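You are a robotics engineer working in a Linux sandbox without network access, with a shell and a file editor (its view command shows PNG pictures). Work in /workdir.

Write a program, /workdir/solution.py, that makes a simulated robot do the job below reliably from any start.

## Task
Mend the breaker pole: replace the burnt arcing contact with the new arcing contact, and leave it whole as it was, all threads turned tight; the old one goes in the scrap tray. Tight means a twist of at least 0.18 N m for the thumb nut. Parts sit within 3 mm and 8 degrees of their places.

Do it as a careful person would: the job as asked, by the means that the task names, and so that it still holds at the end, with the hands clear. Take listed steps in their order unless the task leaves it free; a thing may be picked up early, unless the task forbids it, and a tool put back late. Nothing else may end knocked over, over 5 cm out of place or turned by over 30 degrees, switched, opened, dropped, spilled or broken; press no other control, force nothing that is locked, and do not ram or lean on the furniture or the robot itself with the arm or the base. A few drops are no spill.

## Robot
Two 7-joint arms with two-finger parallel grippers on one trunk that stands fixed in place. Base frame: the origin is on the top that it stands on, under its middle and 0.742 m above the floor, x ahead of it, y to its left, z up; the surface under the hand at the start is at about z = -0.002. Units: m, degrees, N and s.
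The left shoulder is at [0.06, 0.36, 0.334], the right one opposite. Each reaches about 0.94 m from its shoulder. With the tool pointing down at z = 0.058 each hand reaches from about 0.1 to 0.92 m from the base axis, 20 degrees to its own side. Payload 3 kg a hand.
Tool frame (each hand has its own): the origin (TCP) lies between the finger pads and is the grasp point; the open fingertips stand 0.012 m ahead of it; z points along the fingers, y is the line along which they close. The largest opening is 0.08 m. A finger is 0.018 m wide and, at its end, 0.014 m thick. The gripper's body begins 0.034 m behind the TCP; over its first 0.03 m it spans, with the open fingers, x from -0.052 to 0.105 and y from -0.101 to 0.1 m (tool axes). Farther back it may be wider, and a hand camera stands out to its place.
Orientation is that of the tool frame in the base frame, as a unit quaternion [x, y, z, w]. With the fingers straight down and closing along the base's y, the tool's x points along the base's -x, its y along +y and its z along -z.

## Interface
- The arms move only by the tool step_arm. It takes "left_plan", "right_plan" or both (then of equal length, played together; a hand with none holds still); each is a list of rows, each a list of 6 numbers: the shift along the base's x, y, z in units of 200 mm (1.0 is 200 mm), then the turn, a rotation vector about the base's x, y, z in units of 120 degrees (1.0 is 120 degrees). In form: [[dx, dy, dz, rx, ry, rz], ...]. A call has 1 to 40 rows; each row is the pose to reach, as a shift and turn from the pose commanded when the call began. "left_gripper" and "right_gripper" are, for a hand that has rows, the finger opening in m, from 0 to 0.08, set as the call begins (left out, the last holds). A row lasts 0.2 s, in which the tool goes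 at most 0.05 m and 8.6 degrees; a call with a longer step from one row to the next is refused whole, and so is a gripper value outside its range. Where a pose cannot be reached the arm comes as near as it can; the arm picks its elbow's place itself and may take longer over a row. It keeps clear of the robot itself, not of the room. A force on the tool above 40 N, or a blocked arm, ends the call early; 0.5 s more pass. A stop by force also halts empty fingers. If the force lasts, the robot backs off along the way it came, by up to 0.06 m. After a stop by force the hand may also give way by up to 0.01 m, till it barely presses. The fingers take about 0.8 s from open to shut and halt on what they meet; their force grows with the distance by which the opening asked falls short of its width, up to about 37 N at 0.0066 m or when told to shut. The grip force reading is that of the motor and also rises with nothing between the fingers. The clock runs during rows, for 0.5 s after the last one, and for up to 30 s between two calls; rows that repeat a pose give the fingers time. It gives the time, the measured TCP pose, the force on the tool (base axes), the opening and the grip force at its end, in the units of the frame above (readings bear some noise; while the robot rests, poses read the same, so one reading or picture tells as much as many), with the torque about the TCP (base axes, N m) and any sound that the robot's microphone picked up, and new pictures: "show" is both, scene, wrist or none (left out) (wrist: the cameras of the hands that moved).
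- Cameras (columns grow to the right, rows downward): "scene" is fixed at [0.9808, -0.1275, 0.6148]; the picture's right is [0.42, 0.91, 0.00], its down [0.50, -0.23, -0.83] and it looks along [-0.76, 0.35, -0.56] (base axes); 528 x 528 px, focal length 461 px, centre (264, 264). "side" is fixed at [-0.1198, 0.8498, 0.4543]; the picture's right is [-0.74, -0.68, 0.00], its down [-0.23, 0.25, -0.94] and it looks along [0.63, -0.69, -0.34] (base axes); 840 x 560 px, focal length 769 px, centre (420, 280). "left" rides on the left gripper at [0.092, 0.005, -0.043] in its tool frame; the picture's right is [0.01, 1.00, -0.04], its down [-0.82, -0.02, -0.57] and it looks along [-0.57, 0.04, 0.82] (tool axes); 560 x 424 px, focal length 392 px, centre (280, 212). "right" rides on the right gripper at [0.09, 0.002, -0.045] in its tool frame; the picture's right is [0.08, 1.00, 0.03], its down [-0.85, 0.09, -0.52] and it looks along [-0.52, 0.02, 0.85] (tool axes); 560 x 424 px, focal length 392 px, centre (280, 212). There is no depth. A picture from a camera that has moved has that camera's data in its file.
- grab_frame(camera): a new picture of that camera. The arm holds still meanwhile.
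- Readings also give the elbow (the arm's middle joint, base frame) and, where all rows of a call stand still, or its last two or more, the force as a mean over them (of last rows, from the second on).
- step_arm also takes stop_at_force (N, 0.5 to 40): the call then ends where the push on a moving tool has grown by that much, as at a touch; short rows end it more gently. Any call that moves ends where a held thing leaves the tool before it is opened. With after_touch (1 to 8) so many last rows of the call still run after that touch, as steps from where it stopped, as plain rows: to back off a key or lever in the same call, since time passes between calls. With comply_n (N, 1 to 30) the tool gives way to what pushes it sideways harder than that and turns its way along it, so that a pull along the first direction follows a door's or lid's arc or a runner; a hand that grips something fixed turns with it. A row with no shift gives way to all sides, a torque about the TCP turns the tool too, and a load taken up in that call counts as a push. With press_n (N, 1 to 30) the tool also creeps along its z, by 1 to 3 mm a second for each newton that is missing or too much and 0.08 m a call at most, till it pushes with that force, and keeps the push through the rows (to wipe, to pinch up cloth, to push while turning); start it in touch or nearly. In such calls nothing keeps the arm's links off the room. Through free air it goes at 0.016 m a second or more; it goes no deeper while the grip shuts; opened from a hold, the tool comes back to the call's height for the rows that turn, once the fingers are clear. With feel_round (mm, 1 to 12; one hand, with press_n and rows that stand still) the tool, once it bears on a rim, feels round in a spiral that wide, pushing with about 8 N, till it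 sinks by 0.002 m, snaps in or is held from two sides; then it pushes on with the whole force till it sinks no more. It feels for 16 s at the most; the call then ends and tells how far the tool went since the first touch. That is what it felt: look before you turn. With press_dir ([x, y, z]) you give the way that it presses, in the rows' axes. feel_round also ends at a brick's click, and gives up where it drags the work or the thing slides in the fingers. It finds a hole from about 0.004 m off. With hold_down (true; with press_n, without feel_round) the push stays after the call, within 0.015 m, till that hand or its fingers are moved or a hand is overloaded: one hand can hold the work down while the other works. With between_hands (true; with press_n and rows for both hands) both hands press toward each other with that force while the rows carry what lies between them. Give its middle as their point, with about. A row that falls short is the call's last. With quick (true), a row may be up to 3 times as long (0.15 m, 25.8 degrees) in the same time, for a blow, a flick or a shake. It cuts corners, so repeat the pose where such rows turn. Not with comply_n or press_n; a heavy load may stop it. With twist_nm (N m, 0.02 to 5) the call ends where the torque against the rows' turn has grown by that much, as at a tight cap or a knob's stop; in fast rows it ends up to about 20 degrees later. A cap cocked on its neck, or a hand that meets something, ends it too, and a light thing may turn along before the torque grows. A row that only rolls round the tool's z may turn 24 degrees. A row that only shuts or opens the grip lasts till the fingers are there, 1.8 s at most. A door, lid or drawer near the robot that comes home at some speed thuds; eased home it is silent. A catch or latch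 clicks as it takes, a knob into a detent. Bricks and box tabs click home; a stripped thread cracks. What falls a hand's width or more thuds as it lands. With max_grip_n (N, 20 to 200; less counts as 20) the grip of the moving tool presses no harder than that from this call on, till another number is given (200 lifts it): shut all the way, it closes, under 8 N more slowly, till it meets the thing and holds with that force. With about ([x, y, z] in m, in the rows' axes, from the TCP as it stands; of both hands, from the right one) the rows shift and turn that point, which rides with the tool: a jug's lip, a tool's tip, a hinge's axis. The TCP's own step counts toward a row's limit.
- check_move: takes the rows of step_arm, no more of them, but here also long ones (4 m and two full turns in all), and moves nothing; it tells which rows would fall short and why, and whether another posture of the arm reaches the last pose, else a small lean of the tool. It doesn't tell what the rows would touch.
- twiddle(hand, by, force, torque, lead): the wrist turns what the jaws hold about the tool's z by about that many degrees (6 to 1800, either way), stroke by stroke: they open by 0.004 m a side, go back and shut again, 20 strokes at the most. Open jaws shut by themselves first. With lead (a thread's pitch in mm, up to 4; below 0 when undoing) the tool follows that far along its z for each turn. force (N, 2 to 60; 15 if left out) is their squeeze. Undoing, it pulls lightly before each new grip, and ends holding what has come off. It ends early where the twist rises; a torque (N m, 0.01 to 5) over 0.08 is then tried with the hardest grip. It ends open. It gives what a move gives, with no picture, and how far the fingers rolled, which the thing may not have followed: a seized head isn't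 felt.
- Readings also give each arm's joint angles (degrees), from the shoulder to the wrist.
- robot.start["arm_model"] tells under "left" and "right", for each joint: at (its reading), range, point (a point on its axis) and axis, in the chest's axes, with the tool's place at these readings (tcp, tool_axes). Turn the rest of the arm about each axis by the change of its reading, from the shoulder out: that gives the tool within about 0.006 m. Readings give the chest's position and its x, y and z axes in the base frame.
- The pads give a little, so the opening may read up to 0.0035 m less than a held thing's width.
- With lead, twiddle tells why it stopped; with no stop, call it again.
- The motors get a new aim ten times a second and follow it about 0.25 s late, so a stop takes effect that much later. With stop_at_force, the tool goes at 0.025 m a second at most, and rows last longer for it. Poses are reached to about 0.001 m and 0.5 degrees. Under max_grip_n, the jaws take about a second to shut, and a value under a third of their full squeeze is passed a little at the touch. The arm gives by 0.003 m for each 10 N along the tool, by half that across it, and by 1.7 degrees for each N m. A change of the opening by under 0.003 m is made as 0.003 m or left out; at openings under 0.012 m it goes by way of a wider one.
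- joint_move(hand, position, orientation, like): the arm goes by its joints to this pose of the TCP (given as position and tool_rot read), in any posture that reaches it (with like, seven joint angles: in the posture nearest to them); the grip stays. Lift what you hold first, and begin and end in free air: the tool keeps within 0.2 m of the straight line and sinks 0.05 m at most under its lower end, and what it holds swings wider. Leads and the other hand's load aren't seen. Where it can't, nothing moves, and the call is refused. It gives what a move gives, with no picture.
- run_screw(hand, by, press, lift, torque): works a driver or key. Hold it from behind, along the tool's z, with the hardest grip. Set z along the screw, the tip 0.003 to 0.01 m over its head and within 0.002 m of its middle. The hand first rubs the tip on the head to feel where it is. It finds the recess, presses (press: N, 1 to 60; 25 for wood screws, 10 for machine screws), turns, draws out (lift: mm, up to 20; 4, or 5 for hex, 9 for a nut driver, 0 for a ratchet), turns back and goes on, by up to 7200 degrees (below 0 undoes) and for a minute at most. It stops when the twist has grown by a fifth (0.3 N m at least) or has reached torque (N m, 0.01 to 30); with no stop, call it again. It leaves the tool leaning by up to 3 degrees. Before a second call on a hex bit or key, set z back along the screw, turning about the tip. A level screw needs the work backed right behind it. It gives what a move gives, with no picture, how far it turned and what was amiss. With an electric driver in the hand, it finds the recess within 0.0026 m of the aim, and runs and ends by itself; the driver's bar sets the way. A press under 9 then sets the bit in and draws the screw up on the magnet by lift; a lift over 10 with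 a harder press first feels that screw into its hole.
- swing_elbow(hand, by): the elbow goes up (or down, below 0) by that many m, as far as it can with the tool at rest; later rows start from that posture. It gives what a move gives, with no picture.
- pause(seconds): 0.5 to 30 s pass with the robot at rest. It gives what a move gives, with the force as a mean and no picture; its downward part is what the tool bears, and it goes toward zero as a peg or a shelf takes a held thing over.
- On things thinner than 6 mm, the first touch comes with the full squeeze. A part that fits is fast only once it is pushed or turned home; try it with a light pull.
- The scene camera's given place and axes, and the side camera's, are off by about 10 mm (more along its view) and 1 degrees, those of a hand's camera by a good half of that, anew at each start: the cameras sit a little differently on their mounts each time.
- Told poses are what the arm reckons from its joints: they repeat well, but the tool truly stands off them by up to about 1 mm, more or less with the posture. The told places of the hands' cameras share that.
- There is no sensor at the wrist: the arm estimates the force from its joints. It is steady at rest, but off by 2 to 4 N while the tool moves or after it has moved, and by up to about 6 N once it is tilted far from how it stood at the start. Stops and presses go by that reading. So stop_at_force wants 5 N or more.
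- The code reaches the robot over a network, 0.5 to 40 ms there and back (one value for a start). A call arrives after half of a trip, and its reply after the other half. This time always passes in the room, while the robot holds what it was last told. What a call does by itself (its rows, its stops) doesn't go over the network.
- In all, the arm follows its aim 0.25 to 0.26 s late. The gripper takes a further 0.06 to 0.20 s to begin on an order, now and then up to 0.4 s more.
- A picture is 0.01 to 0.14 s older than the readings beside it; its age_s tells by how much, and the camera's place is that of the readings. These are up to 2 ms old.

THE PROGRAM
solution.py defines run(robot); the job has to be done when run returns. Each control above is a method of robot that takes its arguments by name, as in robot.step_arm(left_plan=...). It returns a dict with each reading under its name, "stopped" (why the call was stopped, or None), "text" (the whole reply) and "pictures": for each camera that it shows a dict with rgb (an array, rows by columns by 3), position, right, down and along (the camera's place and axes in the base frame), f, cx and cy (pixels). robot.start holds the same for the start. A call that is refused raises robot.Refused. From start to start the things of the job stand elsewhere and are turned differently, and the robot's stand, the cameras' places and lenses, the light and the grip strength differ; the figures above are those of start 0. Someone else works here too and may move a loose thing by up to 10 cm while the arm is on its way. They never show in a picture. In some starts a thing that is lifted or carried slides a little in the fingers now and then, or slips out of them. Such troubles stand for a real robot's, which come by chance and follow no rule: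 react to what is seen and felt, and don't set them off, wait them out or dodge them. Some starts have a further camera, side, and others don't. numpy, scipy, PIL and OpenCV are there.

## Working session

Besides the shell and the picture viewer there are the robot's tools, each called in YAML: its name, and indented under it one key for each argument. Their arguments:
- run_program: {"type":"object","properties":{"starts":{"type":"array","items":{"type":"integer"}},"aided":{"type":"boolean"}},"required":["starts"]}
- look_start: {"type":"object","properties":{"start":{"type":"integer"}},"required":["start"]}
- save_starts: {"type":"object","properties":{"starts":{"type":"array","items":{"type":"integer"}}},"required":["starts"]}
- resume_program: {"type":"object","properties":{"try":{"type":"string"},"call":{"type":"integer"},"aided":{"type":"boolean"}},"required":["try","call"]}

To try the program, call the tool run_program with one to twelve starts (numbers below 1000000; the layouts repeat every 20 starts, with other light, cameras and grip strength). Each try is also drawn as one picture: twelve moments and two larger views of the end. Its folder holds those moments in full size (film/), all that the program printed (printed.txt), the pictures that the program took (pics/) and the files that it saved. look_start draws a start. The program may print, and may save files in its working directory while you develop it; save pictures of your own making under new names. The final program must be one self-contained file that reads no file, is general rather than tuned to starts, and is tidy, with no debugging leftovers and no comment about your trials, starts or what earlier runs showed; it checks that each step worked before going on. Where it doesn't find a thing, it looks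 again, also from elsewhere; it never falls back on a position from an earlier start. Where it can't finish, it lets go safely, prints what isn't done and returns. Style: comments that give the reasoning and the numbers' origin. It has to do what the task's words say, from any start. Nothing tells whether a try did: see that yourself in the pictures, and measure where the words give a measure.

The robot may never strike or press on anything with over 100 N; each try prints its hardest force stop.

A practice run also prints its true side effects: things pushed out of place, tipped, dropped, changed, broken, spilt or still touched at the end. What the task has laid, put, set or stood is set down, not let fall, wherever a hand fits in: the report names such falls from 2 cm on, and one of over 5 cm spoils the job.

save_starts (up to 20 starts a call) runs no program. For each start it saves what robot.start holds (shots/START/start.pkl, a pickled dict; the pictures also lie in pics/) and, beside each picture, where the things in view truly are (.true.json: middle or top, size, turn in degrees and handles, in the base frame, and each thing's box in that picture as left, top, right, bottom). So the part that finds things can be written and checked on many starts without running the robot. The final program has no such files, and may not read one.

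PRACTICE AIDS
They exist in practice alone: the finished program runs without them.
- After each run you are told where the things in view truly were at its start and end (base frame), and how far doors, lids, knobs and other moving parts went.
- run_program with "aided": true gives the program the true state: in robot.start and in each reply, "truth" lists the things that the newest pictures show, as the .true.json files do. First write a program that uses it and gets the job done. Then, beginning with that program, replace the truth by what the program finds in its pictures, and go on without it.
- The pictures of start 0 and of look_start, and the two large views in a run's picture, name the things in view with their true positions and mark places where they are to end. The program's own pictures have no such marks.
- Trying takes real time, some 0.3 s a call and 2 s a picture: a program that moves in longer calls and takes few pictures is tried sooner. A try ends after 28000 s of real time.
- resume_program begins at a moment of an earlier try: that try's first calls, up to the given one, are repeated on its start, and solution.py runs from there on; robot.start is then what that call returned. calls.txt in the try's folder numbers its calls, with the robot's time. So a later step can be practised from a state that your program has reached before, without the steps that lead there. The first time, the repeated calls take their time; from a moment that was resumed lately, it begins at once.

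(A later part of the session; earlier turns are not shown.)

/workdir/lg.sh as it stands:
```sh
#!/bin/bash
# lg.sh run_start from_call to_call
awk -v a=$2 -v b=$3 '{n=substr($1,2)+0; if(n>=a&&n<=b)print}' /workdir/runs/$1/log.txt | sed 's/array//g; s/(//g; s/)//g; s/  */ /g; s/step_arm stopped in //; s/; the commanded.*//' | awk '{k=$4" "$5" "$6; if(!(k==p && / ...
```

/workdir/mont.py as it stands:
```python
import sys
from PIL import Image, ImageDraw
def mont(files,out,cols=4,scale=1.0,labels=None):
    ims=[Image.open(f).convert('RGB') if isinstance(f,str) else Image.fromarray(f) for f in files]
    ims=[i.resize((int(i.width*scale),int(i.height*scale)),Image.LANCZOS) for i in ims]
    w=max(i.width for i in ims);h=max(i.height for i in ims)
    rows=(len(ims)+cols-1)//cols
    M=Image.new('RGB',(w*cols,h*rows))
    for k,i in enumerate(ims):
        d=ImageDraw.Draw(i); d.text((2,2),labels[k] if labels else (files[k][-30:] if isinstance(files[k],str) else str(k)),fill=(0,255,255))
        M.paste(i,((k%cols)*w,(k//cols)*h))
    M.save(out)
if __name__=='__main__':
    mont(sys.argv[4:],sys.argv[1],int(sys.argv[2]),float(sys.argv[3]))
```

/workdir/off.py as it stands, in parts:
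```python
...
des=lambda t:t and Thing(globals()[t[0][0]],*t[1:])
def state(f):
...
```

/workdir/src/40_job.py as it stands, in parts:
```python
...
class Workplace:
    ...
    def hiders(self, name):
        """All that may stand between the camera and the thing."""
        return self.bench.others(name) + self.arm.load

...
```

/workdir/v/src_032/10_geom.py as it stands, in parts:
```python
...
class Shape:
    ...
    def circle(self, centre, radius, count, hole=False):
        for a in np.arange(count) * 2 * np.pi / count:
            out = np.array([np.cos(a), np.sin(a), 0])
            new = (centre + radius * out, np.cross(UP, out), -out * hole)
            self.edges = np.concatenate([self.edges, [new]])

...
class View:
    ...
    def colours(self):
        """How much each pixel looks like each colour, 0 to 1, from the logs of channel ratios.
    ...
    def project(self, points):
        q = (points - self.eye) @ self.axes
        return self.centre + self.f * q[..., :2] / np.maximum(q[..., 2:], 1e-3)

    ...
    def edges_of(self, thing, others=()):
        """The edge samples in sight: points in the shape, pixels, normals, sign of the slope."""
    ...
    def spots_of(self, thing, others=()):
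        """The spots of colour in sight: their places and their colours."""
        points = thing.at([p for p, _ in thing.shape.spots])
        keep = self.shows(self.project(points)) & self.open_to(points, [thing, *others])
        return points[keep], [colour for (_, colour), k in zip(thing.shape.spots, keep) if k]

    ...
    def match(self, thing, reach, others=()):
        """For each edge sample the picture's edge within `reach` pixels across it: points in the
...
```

```bash
cd /workdir && python mont.py pics/m.png 3 1 runs/033_start9/08_right_nut.png runs/033_start9/16_right_nut.png runs/033_start9/05_right_nut.png runs/033_start4/13_right_nut.png runs/033_start4/10_right_nut.png runs/033_start16/27_hood.png; cat src/20_shapes.py; cat off.py
```

```text
# ------------------------------------------------------------------------------------------ shapes

# The things' forms, measured from hand-camera pictures, in mm for a hood 160 mm long. The pole and
# all its parts share one scale, which is measured anew each time.
BODY_TOP, SOCKET_FLOOR, EAR_TOP, STUD_TOP, HOOD_TOP = 50, 36, 57, 73, 114
STUD_Y = 68
BENCH_BACK, BENCH_SIDE = 375, 650  # from the pole to the bench's edges; these don't scale


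def body_shape():
    """The pole without its loose parts."""
    shape = Shape(360)
    shape.box(about(35), about(85), (0, BODY_TOP))
    shape.patch(about(35), about(85), BODY_TOP, 8)
    shape.box(about(27), about(109), (0, 9))  # feet and bolts
    for side in (-1, 1):
        shape.box((35, 77), about(17, 40 * side), (0, 30))  # copper lugs
        shape.patch((30, 77), about(17, 40 * side), 30, 8)
        shape.circle(np.array([63, 40 * side, 30]), 5.3, 12, hole=True)
        shape.box(about(3), about(3, STUD_Y * side), (BODY_TOP, STUD_TOP), drum=True)  # studs
        shape.circle(np.array([0, STUD_Y * side, STUD_TOP]), 2.7, 10)
    shape.paint("copper", (55, 71), (-51, -29, 29, 51), [30])
    shape.paint("dark", about(26), (-72, -48, 48, 72), [BODY_TOP])
    return shape


def hood_shape(shape=None, foot=0):
    """The slotted hood with its two ears, by itself or set on another shape at the height `foot`."""
    shape = shape or Shape(rests=[turn("y", 90), turn("y", 180)])
    top, ear = foot + 64, foot + 7
    shape.box(about(27), about(30), (foot, top))
    shape.box(about(16), about(80), (foot, ear))
    shape.patch(about(26.4), about(29.7), top, 9)  # a little inside the box: the rim is rounded
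    shape.patch(about(16), about(80), ear, 8)
    for slot in range(-3, 4):
        shape.patch(about(20.9), about(1.7, 7 * slot), top, 12, dark=True)
    for side in (-1, 1):
        for level, way in ((44, 1), (52, -1)):  # the red stripe
            shape.line((27 * side, -27, foot + level), (27 * side, 27, foot + level), 9, way * UP)
        for y in about(30):
            shape.line((27 * side, y, foot), (27 * side, y, top - 8), 14)
    if not foot:  # off the pole, its holes and its underside can show
        for y, level in itertools.product(about(STUD_Y), (0, ear)):
            shape.circle(np.array([0, y, level]), 3.3, 12, hole=True)
        for side in (-1, 1):
            shape.line((27 * side, -30, 0), (27 * side, 30, 0), 9)
            shape.line((-16, 80 * side, 0), (16, 80 * side, 0), 8)
            for x in about(16):
                shape.line((x, 30 * side, 0), (x, 80 * side, 0), 8)
        shape.patch(about(23), about(26), 0, 7, dark=True)
        shape.paint("grey", about(8), about(47), [0])
    shape.paint("grey", about(23.5), about(26), [top])
    shape.paint("grey", about(8), about(47), [ear])
    shape.paint("red", about(27), about(15), [foot + 48])
    shape.grips = [(42, 6, 0, 60), (42, 6, 90, 54)]
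    return shape


def nut_shape():
    """A head on a collar. It can also rest on the rims of both, on the head's side, and on its top."""
    shape = Shape(1, rests=[turn("y", degrees) for degrees in (40, 90, 180)], steady=20)
    shape.box(about(7), about(7), (0, 5), drum=True)
    shape.box(about(13), about(13), (5, 16), drum=True)
    shape.circle(0 * UP, 7, 14)
    shape.circle(5 * UP, 12.9, 24)
    shape.circle(16 * UP, 12.9, 24)
    for level in (0, 16):
        shape.circle(level * UP, 3.3, 16, hole=True)
    shape.paint("grey", about(7), about(7), (5, 16))
    shape.grips = [(13, 5.5, 0, 26)]
    return shape


def keeper_shape():
    """The yellow frame that snaps on over the contact's stem."""
    shape = Shape(rests=[turn("y", 90), turn("x", 90)])
    shape.box(about(15), about(20), (0, 14), 5)
    for level in (0, 14):
        shape.patch(about(5.6), about(8.6), level, 4, dark=True)
    shape.paint("yellow", about(10), about(14), (0, 14))
    shape.paint("yellow", about(15), about(10), [7])
    shape.paint("yellow", about(7), about(20), [7])
    shape.grips = [(11, 4.5, 0, 40), (11, 4.5, 90, 30)]
    return shape


def contact_shape(stem, tip):
    """A contact in these colours. On its side it rests on the foot's edge and the stem's end, 6 or 8
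    degrees past level. Standing, it topples at about 22 degrees."""
    shape = Shape(rests=[turn("y", 96), turn("x", 98)], steady=14)
    shape.box(about(8), about(12), (0, 14))
    shape.box(about(5), about(8), (14, 43))
    shape.box(about(3.5), about(6.5), (43, 48))
    shape.patch(about(6.8), about(10.8), 0, 4.5)  # the foot's lower half tapers
    shape.patch(about(8), about(12), 14, 4.5)
    shape.patch(about(5), about(8), 35, 3.5)
    shape.patch(about(3.5), about(6.5), 48, 3.5)
    for x, y in itertools.product((-1, 1), repeat=2):
        shape.line((8 * x, 12 * y, 5), (8 * x, 12 * y, 14), 3)
        shape.line((5 * x, 8 * y, 14), (5 * x, 8 * y, 43), 5)
    shape.paint(stem, about(8), about(6), [7])
    shape.paint(stem, [0], about(12), [7])
    shape.paint(stem, about(4), about(10), [14])
    shape.paint(tip, [0], [0], [48])
    for colour, levels in ((stem, (20, 29)), (tip, [40])):
        shape.paint(colour, about(5), [0], levels)
        shape.paint(colour, [0], about(8), levels)
    # By the stem, which stands out of the socket, or by the foot.
    shape.grips = [(36, 3, 0, 16), (36, 3, 90, 10), (7, 3, 0, 24), (7, 3, 90, 16)]
    return shape


def tray_shape():
    shape = Shape(slack=5)  # its rim is rounded, and nothing else is this red
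    shape.box(about(48), about(62.5), (0, 4))
    for side in (-1, 1):
        shape.box(about(2, 46 * side), about(62.5), (0, 30))
        shape.box(about(48), about(2, 60.5 * side), (0, 30))
        shape.line((48 * side, -50, 30), (48 * side, 50, 30), 8)
        shape.line((-36, 62.5 * side, 30), (36, 62.5 * side, 30), 8)
    shape.paint("red", (-38, 0, 38), (-52, -20, 20, 52), [31])
    return shape


def leaflet_shape():
    """The sheet on its stand; here x runs up the sheet from its foot and z out of it."""
    shape = Shape(360)
    shape.box((0, 285), about(200), (-150, 0))
    shape.line((0, -199, 0), (0, 199, 0), 14)
    for y in about(199):
        shape.line((0, y, 0), (130, y, 0), 14)
    shape.patch((27, 67), (-168, -69), 0, 12, dark=True)  # the drawing of the pole from above
    shape.paint("dark", (32, 62), (-155, -82), [0])
    shape.paint("dark", [45], (0, 20, 60), [0])
    shape.paint("grey", (14, 100), (-175, -58, 85, 180), [0])
    shape.paint("copper", [76], (-142, -95), [0])
    return shape


def stands_shape():
    """The feet of the arms and of the mast, in the base frame; of the rest the arms keep clear themselves."""
    shape = Shape(360)
    for y in about(360):
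        shape.box((-120, 165), about(115, y), (0, 10))
        shape.box((-120, 140), about(90, y), (0, 60))
    shape.box(about(65), about(65), (0, 60), drum=True)
    return shape


def upstand_shape():
    """The board along the bench's far edge, seen from the pole, which is bolted to the bench's middle."""
    shape = Shape(360)
    shape.box((BENCH_BACK, 600), about(BENCH_SIDE), (0, 170))
    return shape


@cache
def fingers_shape(opening):
    """The fingers in the tool frame."""
    shape = Shape()
    for side in (-1, 1):
        shape.box(about(9), about(7, side * (opening / MM / 2 + 7)), (-10, 12))
        shape.box(about(11), about(13, side * (opening / MM / 2 + 14)), (-38, -4))
    return shape


def palm_shape():
    """The rest of the hand in the tool frame: its body, the block on its back, camera and last joint."""
    shape = Shape(360)
    shape.box(about(20), about(101), (-45, -34))
    shape.box(about(32), about(101), (-105, -45))
    shape.box((-52, -32), about(25), (-89, -45))
    shape.box((20, 105), about(25), (-78, -34))
    shape.box(about(55), about(55), (-290, -135), drum=True)
    return shape


BODY, HOOD, NUT, KEEPER = body_shape(), hood_shape(), nut_shape(), keeper_shape()
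CLOSED_POLE = hood_shape(body_shape(), BODY_TOP)
NEW_CONTACT, BURNT_CONTACT = contact_shape("copper", "plain"), contact_shape("dark", "dark")
TRAY, LEAFLET, UPSTAND, STANDS, PALM = tray_shape(), leaflet_shape(), upstand_shape(), stands_shape(), palm_shape()
LEAFLET_LEAN = turn("y", -60)
BALL = 0.07 * unit(np.array(list(itertools.product((-1, 0, 1), repeat=3))))  # as thick as the wrist
from dev import *
exec(''.join(open(f).read() for f in sorted(glob.glob(__import__('os').environ.get('SRC','/workdir/src')+'/*.py'))))
class Fake:
    Refused=RuntimeError
    start={**{h+'_position':[.4,0,.3] for h in('left','right')},**{h+'_tool_rot':[0,1,0,0] for h in('left','right')},**{h+'_opening':.08 for h in('left','right')},**{h+'_ft_force':[0,0,0] for h in('left','right')}}
    def check_move(s,**k): return {'text':'ok'}
des=lambda t:t and Thing(globals()[t[0][0]],*t[1:])
def state(f):
    d=load(f);j=Job(Fake());j.bench.clear();j.bench.update({k:des(t) for k,t in d['bench'].items()});j.bench.level=d['level']
    j.bench.setdefault('upstand',Thing(UPSTAND,j.bench['pole'].p,j.bench['pole'].R))
    a=j.arm;a.pose=a.aim=Pose(*d['pose']);a.opening=a.width=d['opening'];a.held=des(d['held']);a.mount=d['mount'];a.white=d['white']
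    def use(arm): j.arm=arm
    j.use=use
    v=View(d['pic'],a.mount,a.white,Thing(fingers_shape(round(a.opening,3)),a.pose.p,a.pose.R))
    return j,v,d
```

View /workdir/pics/m.png

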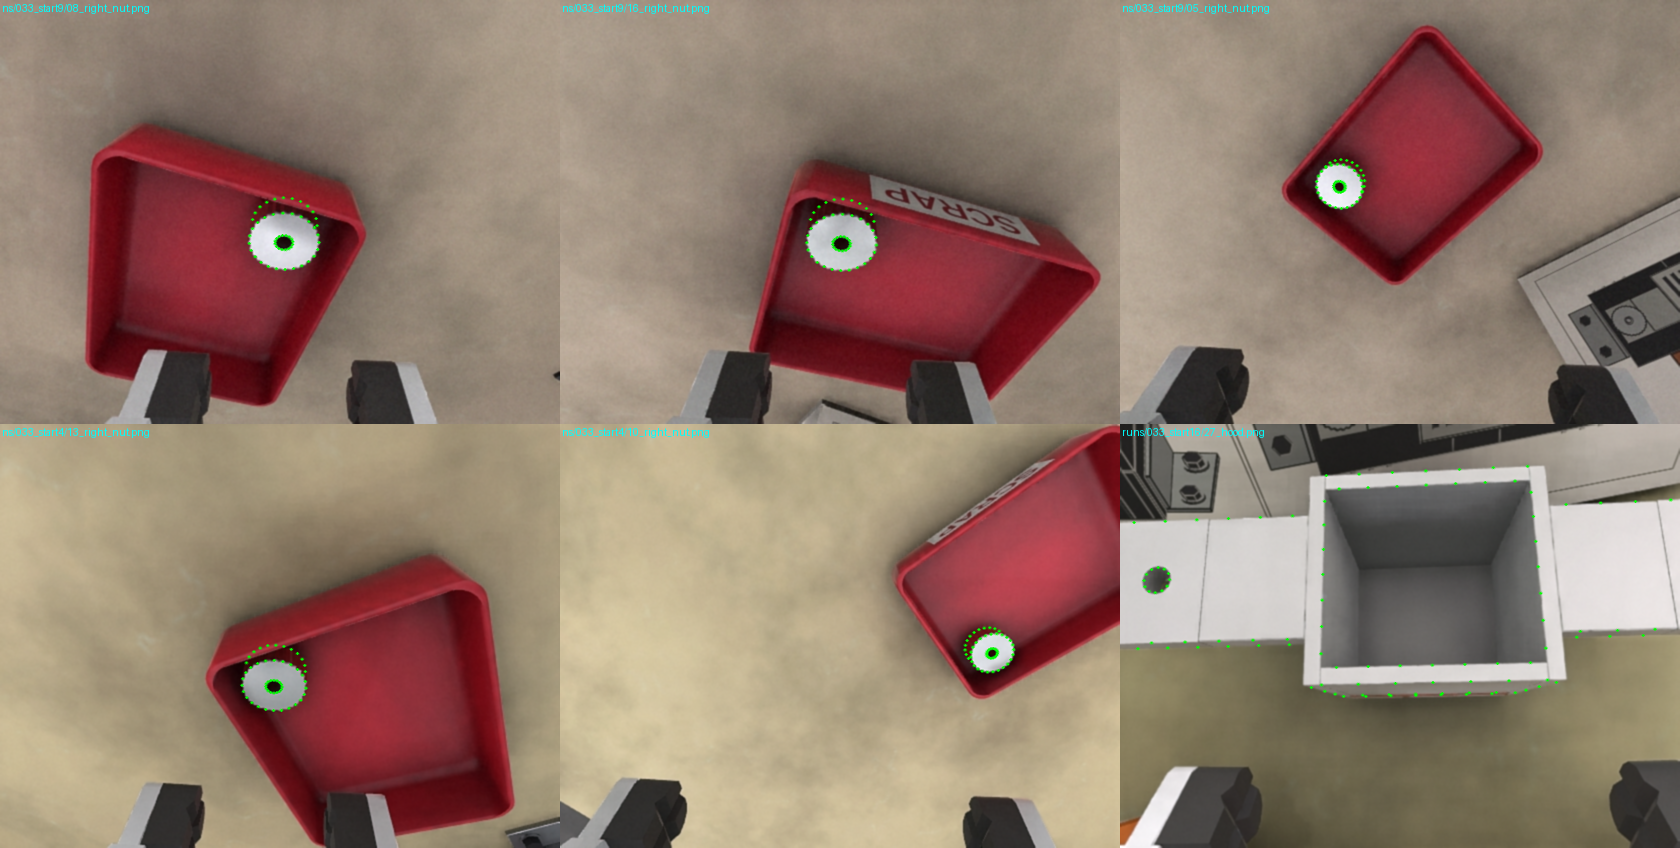

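```bash
cd /workdir && cat src/10_geom.py
```

```text
"""Replace the burnt arcing contact of a breaker pole.

The pole is taken apart in the reverse of its leaflet's order (thumb nuts, hood, keeper, contact),
the burnt contact is set in the scrap tray, and the pole is built up again with the new one.

The fits leave about 1.5 mm of play, and the fixed cameras are off by 10 mm. So only the hand
cameras are used: each is first calibrated on the pole, and things are then placed by fitting edge
models to its pictures. Since a thing can be moved or can slip, it is looked at before each grasp,
in the hand, and after each release. One that is missing is searched for, and stood up if it lies.

Units are m, degrees and N, but mm within a Shape.
"""

import contextlib
import copy
import itertools
from functools import cache, cached_property

import cv2
import numpy as np
from scipy.optimize import least_squares
from scipy.spatial.transform import Rotation

MM = 0.001
UP = np.array([0.0, 0.0, 1.0])


# ---------------------------------------------------------------------------------------- geometry


def turn(axis, degrees):
    return Rotation.from_euler(axis, degrees, degrees=True).as_matrix()


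def spin(rotvec):
    return Rotation.from_rotvec(rotvec).as_matrix()


def wrap(degrees, period=360.0):
    return (degrees + period / 2) % period - period / 2


def about(half, middle=0.0):
    return middle - half, middle + half


def ramp(value, zero, one):
    """A soft threshold, which goes from 0 to 1 between two values."""
    return np.clip((value - zero) / (one - zero), 0, 1)


def unit(v):
    return v / np.maximum(np.linalg.norm(v, axis=-1, keepdims=True), 1e-12)


def angle_between(a, b):
    return np.degrees(Rotation.from_matrix(a @ b.T).magnitude())


class Shape:
    """A thing's form in mm: solids that hide and collide, edges to match, spots of colour.

    The origin is the middle of its foot and y is its long side.
    """

    def __init__(self, repeat=180.0, rests=(), steady=28.0, slack=1.5):
        self.repeat = repeat  # upright, it looks the same after a turn by so many degrees
        self.rests = [np.eye(3), *rests]  # the ways it can lie, upright first
        self.steady = steady  # let go at a tilt of up to so many degrees, it drops upright
        self.slack = slack  # pixels by which an edge may be off and still count as seen
        self.solids = []  # (low corner, high corner, round about z?)
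        self.edges = np.zeros((0, 3, 3))  # point, direction, way to the darker side or zeros
        self.spots = []  # (point, colour)
        self.grips = []  # (point on its z axis, the TCP's height over it, yaw of the jaws, width)

    def line(self, a, b, step, dark=(0, 0, 0)):
        a, b = np.array(a, float), np.array(b, float)
        n = max(1, round(np.linalg.norm(b - a) / step))
        new = [(a + (b - a) * (i + 0.5) / n, unit(b - a), dark) for i in range(n)]
        self.edges = np.concatenate([self.edges, new])

    def circle(self, centre, radius, count, hole=False):
        for a in np.arange(count) * 2 * np.pi / count:
            out = np.array([np.cos(a), np.sin(a), 0])
            new = (centre + radius * out, np.cross(UP, out), -out * hole)
            self.edges = np.concatenate([self.edges, [new]])

    def patch(self, x, y, z, step, dark=False):
        """A level rectangle that is printed on a face or cut into it."""
        for i, inward in ((0, 1), (1, -1)):
            self.line((x[i], y[0], z), (x[i], y[1], z), step, (inward * dark, 0, 0))
            self.line((x[0], y[i], z), (x[1], y[i], z), step, (0, inward * dark, 0))

    def outline(self, x, y, z, step):
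        for level in z:
            self.patch(x, y, level, step)
        for a, b in itertools.product(x, y):
            self.line((a, b, z[0]), (a, b, z[1]), step)

    def box(self, x, y, z, step=None, drum=False):
        """A solid over these ranges; with a step, its edges are to be matched too."""
        self.solids.append((*np.array([x, y, z], float).T, drum))
        if step:
            self.outline(x, y, z, step)

    @cached_property
    def skin(self):
        """Points all over its solids, at most 15 mm apart, to test for collisions."""
        points = []
        for low, high, drum in self.solids:
            ticks = [np.linspace(a, b, 2 + drum + int((b - a) / 15)) for a, b in zip(low, high)]
            grid = np.array(list(itertools.product(*ticks)))
            grid = grid[((grid == low) | (grid == high)).any(1)]
            if drum:
                axis = (low + high)[:2] / 2
                grid[:, :2] = axis + unit(grid[:, :2] - axis) * (high - low)[0] / 2
            points.append(np.unique(grid.round(6), axis=0))
        return np.concatenate(points)

    @property
    def height(self):
        return max(high[2] for _, high, _ in self.solids)

    def paint(self, colour, xs, ys, zs):
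        self.spots += [(p, colour) for p in itertools.product(xs, ys, zs)]


class Pose:
    """A place and a turn; `a @ b` is b, given in a's frame, in the frame that a is given in."""

    def __init__(self, p, R):
        self.p, self.R = np.array(p, float), R

    def __matmul__(self, other):
        return other.moved(self.p + self.R @ other.p - other.p, self.R)

    def moved(self, shift=(0, 0, 0), R=np.eye(3)):
        """A copy that is shifted, and turned about its own origin."""
        new = copy.copy(self)
        new.p, new.R = self.p + shift, R @ self.R
        return new

    def raised(self, height):
        return self.moved(height * UP)

    @property
    def inverse(self):
        return Pose(-self.p @ self.R, self.R.T)

    @property
    def yaw(self):
        return np.degrees(np.arctan2(-self.R[0, 1], self.R[1, 1]))

    @property
    def tilt(self):
        return np.degrees(np.arccos(np.clip(self.R[2, 2], -1, 1)))


class Thing(Pose):
    """A shape at a pose."""

    def __init__(self, shape, p, R, scale=1.0):
        super().__init__(p, R)
        self.shape, self.scale = shape, scale

    def at(self, points):
        """Where these points of the shape are; `local` is the way back."""
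        return self.p + (np.asarray(points, float) * self.scale * MM) @ self.R.T

    def local(self, points):
        return (points - self.p) @ self.R / (self.scale * MM)

    def part(self, shape, point=(0, 0, 0)):
        """Another shape that sits at this point of it."""
        return Thing(shape, self.at(point), self.R, self.scale)

    def grown(self, factor):
        return Thing(self.shape, self.p, self.R, self.scale * factor)

    @property
    def skin(self):
        return self.at(self.shape.skin)

    @property
    def middle(self):
        """The middle of its edges: the point to look at."""
        return self.at(self.shape.edges[:, 0].mean(0))

    def twins(self):
        """Itself and the poses that it can't be told from; of a round thing, one each 30 degrees."""
        step = max(self.shape.repeat, 30)
        return [self.moved(R=spin(self.R[:, 2] * np.radians(a))) for a in np.arange(0, 360, step)]

    @property
    def flipped(self):
        """The thing on its head in the same place."""
        return Thing(self.shape, self.at(self.shape.height * UP), self.R @ turn("y", 180), self.scale)

    def crossings(self, points, ends, grow):
        """For each solid, grown by so many mm: at which share of their length lines enter and leave it."""
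        start = self.local(points)
        ray = self.local(ends) - start + 1e-9
        for low, high, drum in self.shape.solids:
            low, high = low - grow, high + grow
            a, b = (low - start) / ray, (high - start) / ray
            enter, leave = np.minimum(a, b).max(1), np.maximum(a, b).min(1)
            if drum:
                off, way = (start - (low + high) / 2)[:, :2], ray[:, :2]
                square = (way ** 2).sum(1)
                nearest = -(off * way).sum(1) / square
                room = ((high - low)[0] / 2) ** 2 - ((off + nearest[:, None] * way) ** 2).sum(1)
                half = np.sqrt(np.maximum(room, 0) / square)
                enter, leave = np.maximum(enter, nearest - half), np.minimum(leave, nearest + half)
            yield enter, leave

    def hides(self, points, eye, grow=-0.25):
        """Which points lie behind its solids; shrunk a little so that their own edges show."""
        return np.any([np.maximum(a, 0) < np.minimum(b, 1) for a, b in self.crossings(points, eye, grow)], 0)

    def over(self, points, margin=0.0):
        """How far in m it stands above each point, when widened by the margin; -inf beside it."""
        grow = margin / (self.scale * MM) * np.sqrt(np.maximum(1 - self.R[2] ** 2, 0))
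        return np.max([np.where(a < b, b, -np.inf) for a, b in self.crossings(points, points + UP, grow)], 0)


# ------------------------------------------------------------------------------------------ vision


class View:
    """One picture with its camera. `mount` corrects the told camera pose, in its own axes."""

    def __init__(self, picture, mount, white, fingers):
        self.picture = picture
        self.told_eye = np.array(picture["position"], float)
        self.told_axes = np.array([picture[k] for k in ("right", "down", "along")], float).T
        self.f, self.centre = picture["f"], np.array([picture["cx"], picture["cy"]]) - 0.5
        self.remount(mount)
        self.rgb = cv2.GaussianBlur(np.float32(picture["rgb"]) / np.float32(white), (0, 0), 0.8)
        self.size = np.array(self.rgb.shape[1::-1])
        # Slopes relative to the local brightness read alike in dim and in bright light. The 20 grey
        # levels keep the grain of black faces from counting as edges.
        level = cv2.GaussianBlur(self.rgb.mean(2), (0, 0), 8)[..., None] + 20
        self.slope = [cv2.Sobel(self.rgb, cv2.CV_32F, 1 - i, i) / 8 / level for i in (0, 1)]
        self.fingers = fingers

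    @cached_property
    def colours(self):
        """How much each pixel looks like each colour, 0 to 1, from the logs of channel ratios.

        Measured red/green and green/blue: keeper 0.2 and 1.5, copper 0.6 to 0.9 and 0.6 to 1.5,
        tray above 1 in red/green, benches up to 0.25 and 0.45.
        """
        r, g, b = np.log(self.rgb + 5).transpose(2, 0, 1)
        light = self.rgb.mean(2) / np.percentile(self.rgb.mean(2), 65)
        maps = {
            "yellow": ramp(g - b, 0.5, 0.8) * ramp(r - g, 0.5, 0.4),
            "copper": ramp(r - g, 0.22, 0.38) * ramp(g - b, 0.1, 0.25),
            "red": ramp(r - g, 0.5, 0.8),
            "grey": ramp(np.hypot(r - g, g - b), 0.35, 0.15) * ramp(light, 0.4, 0.6),
            "plain": ramp(r - g, 0.38, 0.22),
            "dark": ramp(light, 0.85, 0.6),
        }
        # Widened a little, since a spot on a face that is seen edge-on lies on the outline.
        return {name: cv2.dilate(share, np.ones((5, 5))) for name, share in maps.items()}

    @cached_property
    def strokes(self):
        """Eight maps, 0 to 1, of edges whose normals lie at 0, 22.5, ... degrees."""
        gx, gy = self.slope
        xx, xy, yy = (gx * gx).mean(2), (gx * gy).mean(2), (gy * gy).mean(2)
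        strength, twice = ramp(np.sqrt(xx + yy), 0.012, 0.05), np.arctan2(2 * xy, xx - yy)
        return [strength * ramp(np.cos(twice - k * np.pi / 4), 0.5, 0.9) for k in range(8)]

    def remount(self, mount):
        self.eye = self.told_eye + self.told_axes @ mount[:3]
        self.axes = self.told_axes @ spin(mount[3:])

    def project(self, points):
        q = (points - self.eye) @ self.axes
        return self.centre + self.f * q[..., :2] / np.maximum(q[..., 2:], 1e-3)

    def on_level(self, pixels, z):
        """Where the rays through these pixels come down to the height z."""
        pixels = np.asarray(pixels, float)
        rays = np.concatenate([(pixels - self.centre) / self.f, np.ones_like(pixels[..., :1])], -1) @ self.axes.T
        return self.eye + rays * (z - self.eye[2]) / np.minimum(rays[..., 2:], -0.05)

    def shows(self, pixels, rim=3):
        return ((pixels > rim) & (pixels < self.size - 1 - rim)).all(-1)

    def open_to(self, points, things, grow=-0.25):
        """Which points are hidden neither by these things nor by the hand's own fingers."""
        free = ~self.fingers.hides(points, self.eye, grow=2)
        for thing in things:
            free &= ~thing.hides(points, self.eye, grow)
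        return free

    def edges_of(self, thing, others=()):
        """The edge samples in sight: points in the shape, pixels, normals, sign of the slope."""
        local, along, dark = thing.shape.edges.transpose(1, 0, 2)
        pixels = self.project(thing.at(local))
        keep = self.shows(pixels) & self.open_to(thing.at(local), [thing, *others])
        local, along, dark, pixels = local[keep], along[keep], dark[keep], pixels[keep]
        normals = unit(self.project(thing.at(local + 0.1 * along)) - pixels)[:, ::-1] * (1, -1)
        darker = ((self.project(thing.at(local + 0.1 * dark)) - pixels) * normals).sum(1)
        return local, pixels, normals, -np.sign(darker.round(6))

    def spots_of(self, thing, others=()):
        """The spots of colour in sight: their places and their colours."""
        points = thing.at([p for p, _ in thing.shape.spots])
        keep = self.shows(self.project(points)) & self.open_to(points, [thing, *others])
        return points[keep], [colour for (_, colour), k in zip(thing.shape.spots, keep) if k]

    def colour_of(self, thing, colour):
        """The picture's RGB values at the spots of the thing that are of this colour."""
        points, colours = self.spots_of(thing)
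        u, v = self.project(points[[c == colour for c in colours]]).round().astype(int).T
        return self.rgb[v, u]

    def match(self, thing, reach, others=()):
        """For each edge sample the picture's edge within `reach` pixels across it: points in the
        shape, pixels found, normals and weights. Of several edges a strong and near one wins."""
        local, pixels, normals, signs = self.edges_of(thing, others)
        if not len(local):
            return local, pixels, normals, signs
        steps = np.arange(-reach - 0.5, reach + 0.6, 0.5)
        slope = 0
        for side in (-1.2, 0, 1.2):
            line = pixels + side * normals[:, ::-1] * (1, -1)
            line = (line[:, None] + steps[:, None] * normals[:, None]).astype(np.float32)
            for i in (0, 1):
                read = cv2.remap(self.slope[i], line[..., 0], line[..., 1], cv2.INTER_CUBIC)
                slope = slope + read * normals[:, i, None, None] / 3
        strength = np.sqrt((slope ** 2).mean(2)) * (slope.sum(2) * signs[:, None] >= 0)
        before, here, after = strength[:, :-2], strength[:, 1:-1], strength[:, 2:]
        merit = np.sqrt(here) * (here >= before) * (here > after) * np.exp(-0.5 * (steps[1:-1] / reach) ** 2)
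        peak = np.arange(len(local)), merit.argmax(1)
        # A parabola through the three readings places the edge between them.
        bend = np.minimum(before[peak] - 2 * here[peak] + after[peak], -1e-9)
        offset = steps[1:-1][peak[1]] + np.clip(0.25 * (before[peak] - after[peak]) / bend, -0.5, 0.5)
        # The bare bench's grain gives slopes up to about 0.008; real edges 0.02 and more.
        weight = ramp(here[peak], 0.008, 0.028) * (merit[peak] > 0)
        return local, pixels + offset[:, None] * normals, normals, weight

    def support(self, thing, others=(), least=0.35):
        """0 to 1: the share of its edges that the picture shows in place, times that of its colours.
        It is 0 unless at `least` that share of its near side is in sight. With no spot in sight
        the colours count as 0.8, so that the edges alone have to be very good."""
        local, _, _, weight = self.match(thing, thing.shape.slack, others)
        points, colours = self.spots_of(thing, others)
        facing = (~thing.hides(thing.at(thing.shape.edges[:, 0]), self.eye)).sum()
        if len(local) <= least * facing:
            return 0.0
        spots = self.project(points).round().astype(int)
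        return np.sqrt(weight).mean() * np.mean([self.colours[c][v, u] for c, (u, v) in zip(colours, spots)] or [0.8])

    def busy(self, points, reach):
        """Which of these points have a clear edge within `reach` pixels; the bare bench has none."""
        edges = cv2.dilate(cv2.blur(np.max(self.strokes, 0), (3, 3)), np.ones((2 * reach + 1,) * 2))
        pixels = self.project(points)
        u, v = np.clip(pixels.round(), 0, self.size - 1).astype(int).T
        return self.shows(pixels) & (edges[v, u] > 0.5)


def fit(arrange, x, spread, reaches, extra=None):
    """Fit parameters so that model edges lie on picture edges.

    arrange(x) gives (view, thing, things that may hide it) for each sighting; `spread` is how far
    each parameter may plausibly stray from its first value. The search narrows along `reaches`.
    """
    first, spread = np.array(x, float), np.array(spread, float)
    step = np.zeros(len(first))
    for reach in reaches:
        found = [view.match(thing, reach, others) for view, thing, others in arrange(first + step * spread)]

        def misfit(step):
            x = first + step * spread
            parts = [step] if extra is None else [step, extra(x)]
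            for (view, thing, _), (local, pixels, normals, weight) in zip(arrange(x), found):
                off = ((view.project(thing.at(local)) - pixels) * normals).sum(1)
                # An edge that is off by over a quarter of the reach is likely another one, and counts less.
                parts.append(weight * off / (1 + (off / (0.25 * reach)) ** 2) ** 0.4)
            return np.concatenate(parts)

        step = least_squares(misfit, step, method="lm", max_nfev=8 * (len(step) + 1), xtol=1e-4, ftol=1e-4).x
    arrange(first + step * spread)
    return first + step * spread


def refine(views, thing, others=(), reaches=(5, 3, 2), slide=0.01, rise=0.0, grow=0.0, lean=0.0):
    """The thing shifted and turned on its support till its edges match. Place, height, size and
    lean are free as far as `slide` and `rise` (m), `grow` (share) and `lean` (degrees) allow."""
    def placed(x):
        return thing.moved(x[:3], spin(np.radians(x[3:6]))).grown(1 + x[6])

    spread = np.maximum([slide, slide, rise, lean, lean, 10, grow], 1e-7)
    return placed(fit(lambda x: [(view, placed(x), others) for view in views], np.zeros(7), spread, reaches))


def disc(radius, step):
    """A level grid of points round the origin."""
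    grid = np.mgrid[-radius:radius + step / 2:step, -radius:radius + step / 2:step, 0:1].reshape(3, -1).T
    return grid[np.linalg.norm(grid, axis=1) <= radius]


def search(view, guesses, shifts, step, others=(), tries=8, **freedom):
    """Try each guess at each of the shifts, which lie `step` apart, and refine the likeliest few.

    Gives a list of (support, thing).
    """
    middles = guesses[0].middle + shifts
    inside = view.shows(view.project(middles))
    middles, shifts = middles[inside], shifts[inside]
    if not len(shifts):
        return []
    # Edges are widened by half a grid step, so that no pose between two grid points is missed.
    width = 2 * max(1, round(0.5 * step * view.f / np.linalg.norm(middles - view.eye, axis=1).mean())) + 1
    maps = [cv2.blur(cv2.dilate(m, np.ones((width, width))), (3, 3)) for m in view.strokes]
    maps, names = np.stack(maps + list(view.colours.values())), list(view.colours)
    # Which edges face the camera changes slowly, so it is worked out once for each 9 cm cell.
    cells = np.unique((shifts[:, :2] / 0.09).round(), axis=0, return_inverse=True)[1].ravel()
    ranked = []
    for cell, guess in itertools.product(range(cells.max() + 1), guesses):
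        some = shifts[cells == cell]
        there = guess.moved(some.mean(0))
        local, _, normals, _ = view.edges_of(there)
        spots, colours = view.spots_of(there)
        if len(local) < 0.15 * len(guess.shape.edges) or not colours:
            continue
        thin = slice(None, None, 1 + len(local) // 70)  # 70 samples are enough to rank by
        layers = (np.arctan2(normals[thin, 1], normals[thin, 0]) * 8 / np.pi).round().astype(int) % 8
        pixels = view.project(np.concatenate([there.at(local[thin]), spots]) + (some - some.mean(0))[:, None])
        u, v = np.clip(pixels.round(), 0, view.size - 1).astype(int).transpose(2, 0, 1)
        hits = maps[np.r_[layers, [8 + names.index(c) for c in colours]], v, u] * view.shows(pixels)
        score = hits[:, :len(layers)].mean(1) * hits[:, len(layers):].mean(1)
        ranked.append((score.max(), guess.moved(some[score.argmax()])))
    ranked.sort(key=lambda entry: -entry[0])
    reaches = (width / 2 + 3, width / 4 + 2, 2.5, 2)
    found = [refine([view], thing, others, reaches, **freedom) for score, thing in ranked[:tries] if score > 0.1]
    return [(view.support(thing, others), thing) for thing in found]


def best(*sightings):
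    """The (support, thing) with the most support in these lists."""
    return max(itertools.chain(*sightings), key=lambda sighting: sighting[0], default=(0.0, None))


def agreed(views, sightings, others=()):
    """Of the fair sightings, the thing that all pictures together support best, or None. In one
    picture alone, a printed line can pass for an edge."""
    def rated(thing):
        return sum(view.support(refine([view], thing, others, (10, 5, 3, 2)), others) for view in views), thing

    return best(rated(thing) for support, thing in sightings if support > 0.5)[1]


def laid(shape, R, scale):
    """A thing that is turned so, with its middle over the origin and its lowest point at z = 0."""
    thing = Thing(shape, (0, 0, 0), R, scale)
    return thing.moved(-np.r_[thing.middle[:2], thing.skin[:, 2].min()])


def lying(shape, scale, rests):
    """Guesses of a shape that lies in these ways, at each 15 degrees of yaw that look different."""
    return [laid(shape, turn("z", yaw) @ rest, scale)
            for rest in rests for yaw in np.arange(0, shape.repeat if abs(rest[2, 2]) > 0.99 else 360, 15)]


def calibrate(views, pole, top):
    """Fit a hand camera's mount and the pole's pose and size together to pictures of the pole.

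    The told mount is off by up to about 13 mm and 1 degree, far more than the fits allow. Views
    from several sides separate that error from the pole's place; `top`, the height of the hood as
    felt, fixes the rest. Gives the mount, the pole and the views that agree with both.
    """
    sightings = []
    for view in views:
        guesses = [pole.moved(z * UP, turn("z", yaw)) for z in np.arange(-24, 25, 6) * MM for yaw in (-2, 2)]
        support, seen = best(search(view, guesses, disc(0.04, 0.002), 0.002, tries=4, rise=0.01, lean=2))
        if support > 0.5:
            local, pixels, _, _ = view.edges_of(seen)
            sightings.append((view, local, pixels))

    def arrange(x):
        for view, _, _ in sightings:
            view.remount(x[:6])
        there = placed(x)
        return [(view, there, ()) for view, _, _ in sightings]

    def placed(x):
        return pole.moved(x[6:9], turn("z", x[9])).grown(1 + x[10])

    def felt(x):
        return [(placed(x).at((0, 0, pole.shape.height))[2] - top) / (0.02 * MM)]

    def misfit(step):
        pairs = zip(arrange(step * spread), sightings)
        off = [(view.project(there.at(local)) - pixels).ravel() for (view, there, _), (_, local, pixels) in pairs]
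        return np.concatenate([step, felt(step * spread), *off])

    # Shift (m) and turn (radians) of the mount; shift (m), yaw (degrees) and growth of the pole.
    spread = np.array([0.01] * 3 + [0.02] * 3 + [0.02] * 3 + [3, 0.05])
    # The sightings, each from one picture, are reconciled first; that brings the edges within reach.
    first = least_squares(misfit, np.zeros(11)).x * spread
    x = fit(arrange, first, spread, (4, 2.5, 1.5), felt)
    return x[:6], placed(x), [view for view, _, _ in sightings if view.support(placed(x)) > 0.5]
```

```bash
cd /workdir && ./lg.sh 033_start6 625 1070 170 | grep -v "carry\|row " | head -60
```

```text
[630 1010] INJECTED DROP [ 362. -205. 91.]
[630 1014] !! Slip it slipped out of the fingers
[631 1015] >> hunt keeper
[648 1031] 49_keeper 1.00 [ 422.4, -196.4, -8.2], 35.7, 0 ERR [-1.6 -0.4 0. ] yaw -0.3 tilt 180 inspect
[648 1031] inspect 3.4s True
[648 1031] >> put_on keeper
[649 1031] plan 1.0s keeper right 'take yaw 36 tilt 0', 'put', [260., 8., 59.], -4, 0, 0.008
[656 1046] 52_keeper 1.00 [ 423.3, -196.7, -8.2], 35.9, 0 ERR [-0.7 -0.7 0. ] yaw -0.1 tilt 180
[663 1058] 53_held 0.97 [261.1, 8.5, 96.9], -3.6, 1 ERR [ 0.9 -0.5 -0.9] yaw 0.4 tilt 180 [-1.13 1.21 -1.3 ] 0.96 [-1.13 1.21 -1.3 ]
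[663 1058] pole [ 0.21 -0.46 -0. ] 0.09
[666 1066] insert [0.2 0.47 0.16] 0.13
[667 1070] press 0 [-1. -3.2 29.1] False
[668 1073] press 0 [-1. -3.1 27.8] False
[672 1077] 54_keeper 1.00 [260.1, 8.7, 58.2], -3.4, 180 
[672 1077] home [ 0.14 0.29 14.94] False
[672 1077] >> put_on keeper
[674 1077] plan 1.5s keeper right 'take yaw 177 tilt 35', 'put', [ 451., -411., 12.], 87, 37, 0.016
[681 1089] 55_keeper 1.00 [260.1, 8.7, 57.5], 176.4, 180 
[685 1100] plan 0.1s keeper right 'take yaw 176 tilt 35', 'put', [ 451., -411., 12.], 86, 37, 0.016
[691 1109] 56_held 0.86 [ 450.7, -413.3, 90.2], 86.6, 108 ERR [-0.7 -0.1 -1. ] yaw -0.4 tilt 109 [-0.49 1.01 0.83] 0.85 [-0.49 1.01 0.83]
[691 1109] bare 0
[693 1116] down [-0.04 -0.19 -0.4 ]
[695 1119] >> hunt keeper
[713 1139] 57_keeper 0.98 [ 450.1, -421.1, 7.2], 86.7, 90 ERR [-0.5 1.1 0.2] yaw -0.3 tilt 90 inspect
[713 1139] inspect 2.8s True
[713 1139] >> put_on keeper
[714 1139] plan 0.7s keeper right 'take yaw 87 tilt 20', 'put', [ 352., -419., 11.], 42, 42, 0.016
[721 1151] 60_keeper 0.93 [ 450.5, -407.2, 7.2], 88.1, 90 ERR [-0.7 0.6 0.2] yaw 1.1 tilt 90
[724 1156] plan 0.2s keeper right 'take yaw 87 tilt 20', 'put', [ 352., -418., 11.], 42, 42, 0.016
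[729 1164] 61_held 1.00 [ 352.3, -418.3, 77.5], 42.0, 29 ERR [-0.2 0.4 -0.1] yaw -0.0 tilt 29 [-0.41 0.86 -0.31] 1.0 [-0.41 0.86 -0.31]
[729 1164] bare 0
[731 1171] down [ 0.43 -0.53 0.19]
[733 1174] >> hunt keeper
[750 1193] 62_keeper 1.00 [ 354.1, -416.7, -8.2], 41.9, 0 ERR [-0.9 0.3 0. ] yaw -0.1 tilt 0 inspect
[750 1193] inspect 2.8s True
[750 1193] >> put_on keeper
[751 1193] plan 0.4s keeper right 'take yaw 42 tilt 0', 'put', [260., 8., 59.], -4, 0, 0.016
[758 1204] 65_keeper 1.00 [ 354.1, -417.5, -8.2], 41.8, 0 ERR [-0.9 -0.5 0. ] yaw -0.2 tilt 0
[767 1222] 66_held 0.94 [261.4, 8.1, 96.8], -3.7, 1 ERR [ 0.3 0.1 -1. ] yaw 0.3 tilt 0 [-1.81 1.18 -0.39] 0.93 [-1.81 1.18 -0.39]
[767 1222] pole [ 0.41 0.35 -0. ] -0.07
[772 1232] insert [ 1.1 -0.26 0.46] 0.01
[773 1235] step_arm heard: snap
[773 1235] press 0 [ 0. -0.6 32.5] True
[777 1240] 67_keeper 1.00 [260. , 8.7, 43.5], -3.8, 0 ERR [-1. -0.3 -0.3] yaw 0.2 tilt 0
[777 1240] home [0.04 0.3 0.25] True
[777 1240] >> put_on hood
[779 1240] plan 0.4s hood right 'take yaw 21 tilt 0', 'put', [250., 280., 27.], -114, 0, 0.016
[785 1249] 68_hood 0.99 [200.4, 197.2, 57.7], 111.2, 180 ERR [-0.6 0.2 -0.3] yaw 0.2 tilt 180
[788 1255] plan 0.2s hood right 'take yaw 21 tilt 0', 'put', [250., 280., 27.], -114, 0, 0.016
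[793 1267] 69_held 0.44 [250.2, 281. , 138. ], -23.5, 179 ERR [-0.7 -0.3 0.1] yaw 0.5 tilt 180 [ 0.48 -0.09 -0.24] 0.43 [ 0.48 -0.09 -0.24]
[793 1267] bare 0
[795 1276] down [ 0.18 0.2 -0.13]
[797 1279] >> hunt hood
[815 1301] 70_hood 0.84 [250.4, 280.8, 57.7], 156.5, 180 ERR [-0.6 -0.2 -0.3] yaw 0.5 tilt 180 inspect
[815 1301] inspect 9.8s True
[815 1301] >> put_on hood
[818 1301] plan 0.6s hood right 'take yaw -113 tilt 0', 'put', [300., 380., 27.], 67, 0, 0.016
[824 1319] 73_hood 0.86 [250.6, 280.2, 57.7], -23.5, 180 ERR [-0.4 -0.8 -0.3] yaw 0.5 tilt 180
[831 1328] plan 0.1s hood right 'take yaw -114 tilt 0', 'put', [300., 380., 27.], 111, 0, 0.016
[836 1338] 74_held 0.55 [300. , 379.3, 137.5], -158.8, 180 ERR [-1. -0.5 -0.4] yaw 0.2 tilt 180 [ 0.05 0.32 -0.43] 0.55 [ 0.05 0.32 -0.43]
```

```bash
cd /workdir && ./lg.sh 033_start6 836 1070 170 | grep -v "carry\|row " | head -40; cat > t19.py <<'E'
from off import *
import sys
for f in sys.argv[1:]:
    j,v,d=state(f); t=des(d['thing']); H=j.hiders('hood')
    local,px,n,w=v.match(t,t.shape.slack,H)
    pts,cols=v.spots_of(t,H); sp=v.project(pts).round().astype(int)
    print(f,'edges %.2f'%np.sqrt(w).mean(),[(c,round(float(v.colours[c][y,x]),2)) for c,(x,y) in zip(cols,sp)],'scale',t.scale)
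    im=np.clip(v.rgb*1.1,0,255).astype(np.uint8).copy()
    for p,ww in zip(v.edges_of(t,H)[1],w): cv2.circle(im,tuple(p.astype(int)),2,(0,255,0) if ww>.3 else (255,0,0),-1)
    for x,y in sp: cv2.circle(im,(int(x),int(y)),3,(0,0,255),-1)
    cv2.imwrite('pics/h_'+f.split('/')[-2]+f.split('/')[-1][:2]+'.png',im[...,::-1])
E
rm -f pics/h_*; python t19.py runs/033_start16/27_hood.pkl runs/033_start16/28_hood.pkl runs/033_start6/7{0,3,9}_hood.pkl runs/033_start6/8{0,1}_hood.pkl runs/033_start13/1[2-4]_hood.pkl; python mont.py pics/m.png 3 0.9 pics/h_*
```

```text
[836 1338] 74_held 0.55 [300. , 379.3, 137.5], -158.8, 180 ERR [-1. -0.5 -0.4] yaw 0.2 tilt 180 [ 0.05 0.32 -0.43] 0.55 [ 0.05 0.32 -0.43]
[836 1338] bare 0
[838 1348] down [-0.28 -0.2 -0.34]
[840 1351] >> hunt hood
[857 1366] 75_hood 0.83 [299.9, 379.8, 57.7], 21.2, 180 inspect
[857 1366] inspect 9.8s True
[857 1366] >> put_on hood
[858 1366] plan 0.3s hood right 'take yaw 111 tilt 0', 'put', [ 350., -420., 27.], 156, 0, 0.016
[864 1385] 78_hood 0.85 [299.7, 379.7, 57.7], -158.9, 180 
[871 1394] plan 0.2s hood right 'take yaw 112 tilt 0', 'put', [ 350., -420., 27.], 157, 0, 0.016
[877 1408] 79_held 0.31 [ 350.1, -419.6, 137.5], -113.7, 180 ERR [ 0.2 0.2 -0.4] yaw 0.3 tilt 180 [0.83 0.62 0.08] 0.31 [0.83 0.62 0.08]
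[877 1408] bare 0
[879 1417] down [0.16 0.35 1.14]
[881 1421] >> hunt hood
[899 1442] 80_hood 0.64 [ 351.1, -419.1, 58. ], 66.3, 180 inspect
[899 1442] inspect 26.7s False
[904 1475] 83_hood 1.00 [ 351.8, -418.9, 57.7], 66.4, 180 wide
[919 1494] 84_hood 0.65 [ 351.5, -419.1, 57.8], -113.7, 180 inspect
[919 1494] inspect 25.7s False
[935 1538] 87_hood 0.65 [ 351.5, -419.1, 57.9], -113.7, 180 inspect
[935 1538] inspect 26.0s False
[940 1569] 90_hood 0.55 [401.4, 2.9, 19.6], -170.4, 90 wide
[955 1587] 91_hood 0.65 [ 351.3, -418.9, 57.7], 66.3, 180 inspect
[955 1587] inspect 26.1s False
[960 1620] 94_hood 0.62 [ 351. , -418.6, 57.7], 66.5, 180 wide
[975 1638] 95_hood 0.64 [ 351.2, -419. , 57.7], 66.3, 180 inspect
[975 1638] inspect 26.3s False
[991 1684] 98_hood 0.65 [ 351.1, -419. , 57.7], 66.3, 180 inspect
[991 1684] inspect 26.3s False
[996 1714] 101_hood 0.64 [398.7, 32.6, 19.6], 179.6, 90 wide
[1011 1731] 102_hood 0.42 [419.7, 17.9, 80. ], -55.6, 81 inspect
[1011 1731] inspect 25.2s False
[1027 1775] 105_hood 0.42 [345.7, -54.5, 62.4], 89.7, 59 inspect
[1027 1775] inspect 27.2s False
[1032 1807] 108_hood 0.52 [-27.6, -34.3, 87.8], 45.2, 90 wide
[1037 1813] 109_hood 0.00 [441.3, 309. , 19.6], 170.5, 90 wide
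[1042 1819] 110_hood 0.36 [-194. , 121.5, 19.6], 52.7, 90 wide
[1047 1828] 111_hood 0.22 [425. , 172.6, 19.6], -165.2, 90 wide
[1052 1833] 112_hood 0.48 [108. , 394.3, 87.8], 33.2, 90 wide
[1058 1841] 113_hood 0.57 [ 97.8, 426.6, 87.8], -118.5, 90 wide
runs/033_start16/27_hood.pkl edges 0.95 [('grey', 1.0), ('grey', 1.0), ('grey', 1.0), ('grey', 1.0), ('red', 0.0), ('red', 0.0)] scale 1.0066929402377838
runs/033_start16/28_hood.pkl edges 1.00 [('grey', 1.0), ('grey', 1.0), ('grey', 1.0), ('grey', 1.0), ('red', 0.0), ('red', 0.0)] scale 1.006692940240681
runs/033_start6/70_hood.pkl edges 0.95 [('grey', 1.0), ('grey', 1.0), ('grey', 1.0), ('grey', 1.0), ('red', 0.0), ('red', 0.0)] scale 1.0288952874384252
runs/033_start6/73_hood.pkl edges 0.86 [('grey', 1.0), ('grey', 1.0), ('grey', 1.0), ('grey', 1.0)] scale 1.0288952874358992Traceback (most recent call last):
  File "/workdir/t19.py", line 4, in <module>
    j,v,d=state(f); t=des(d['thing']); H=j.hiders('hood')
          ~~~~~^^^
  File "/workdir/off.py", line 9, in state
    d=load(f);j=Job(Fake());j.bench.clear();j.bench.update({k:des(t) for k,t in d['bench'].items()});j.bench.level=d['level']
  File "/workdir/dev.py", line 5, in load
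    def load(p): return pickle.load(open(p,'rb'))
                                    ~~~~^^^^^^^^
FileNotFoundError: [Errno 2] No such file or directory: 'runs/033_start6/79_hood.pkl'
```

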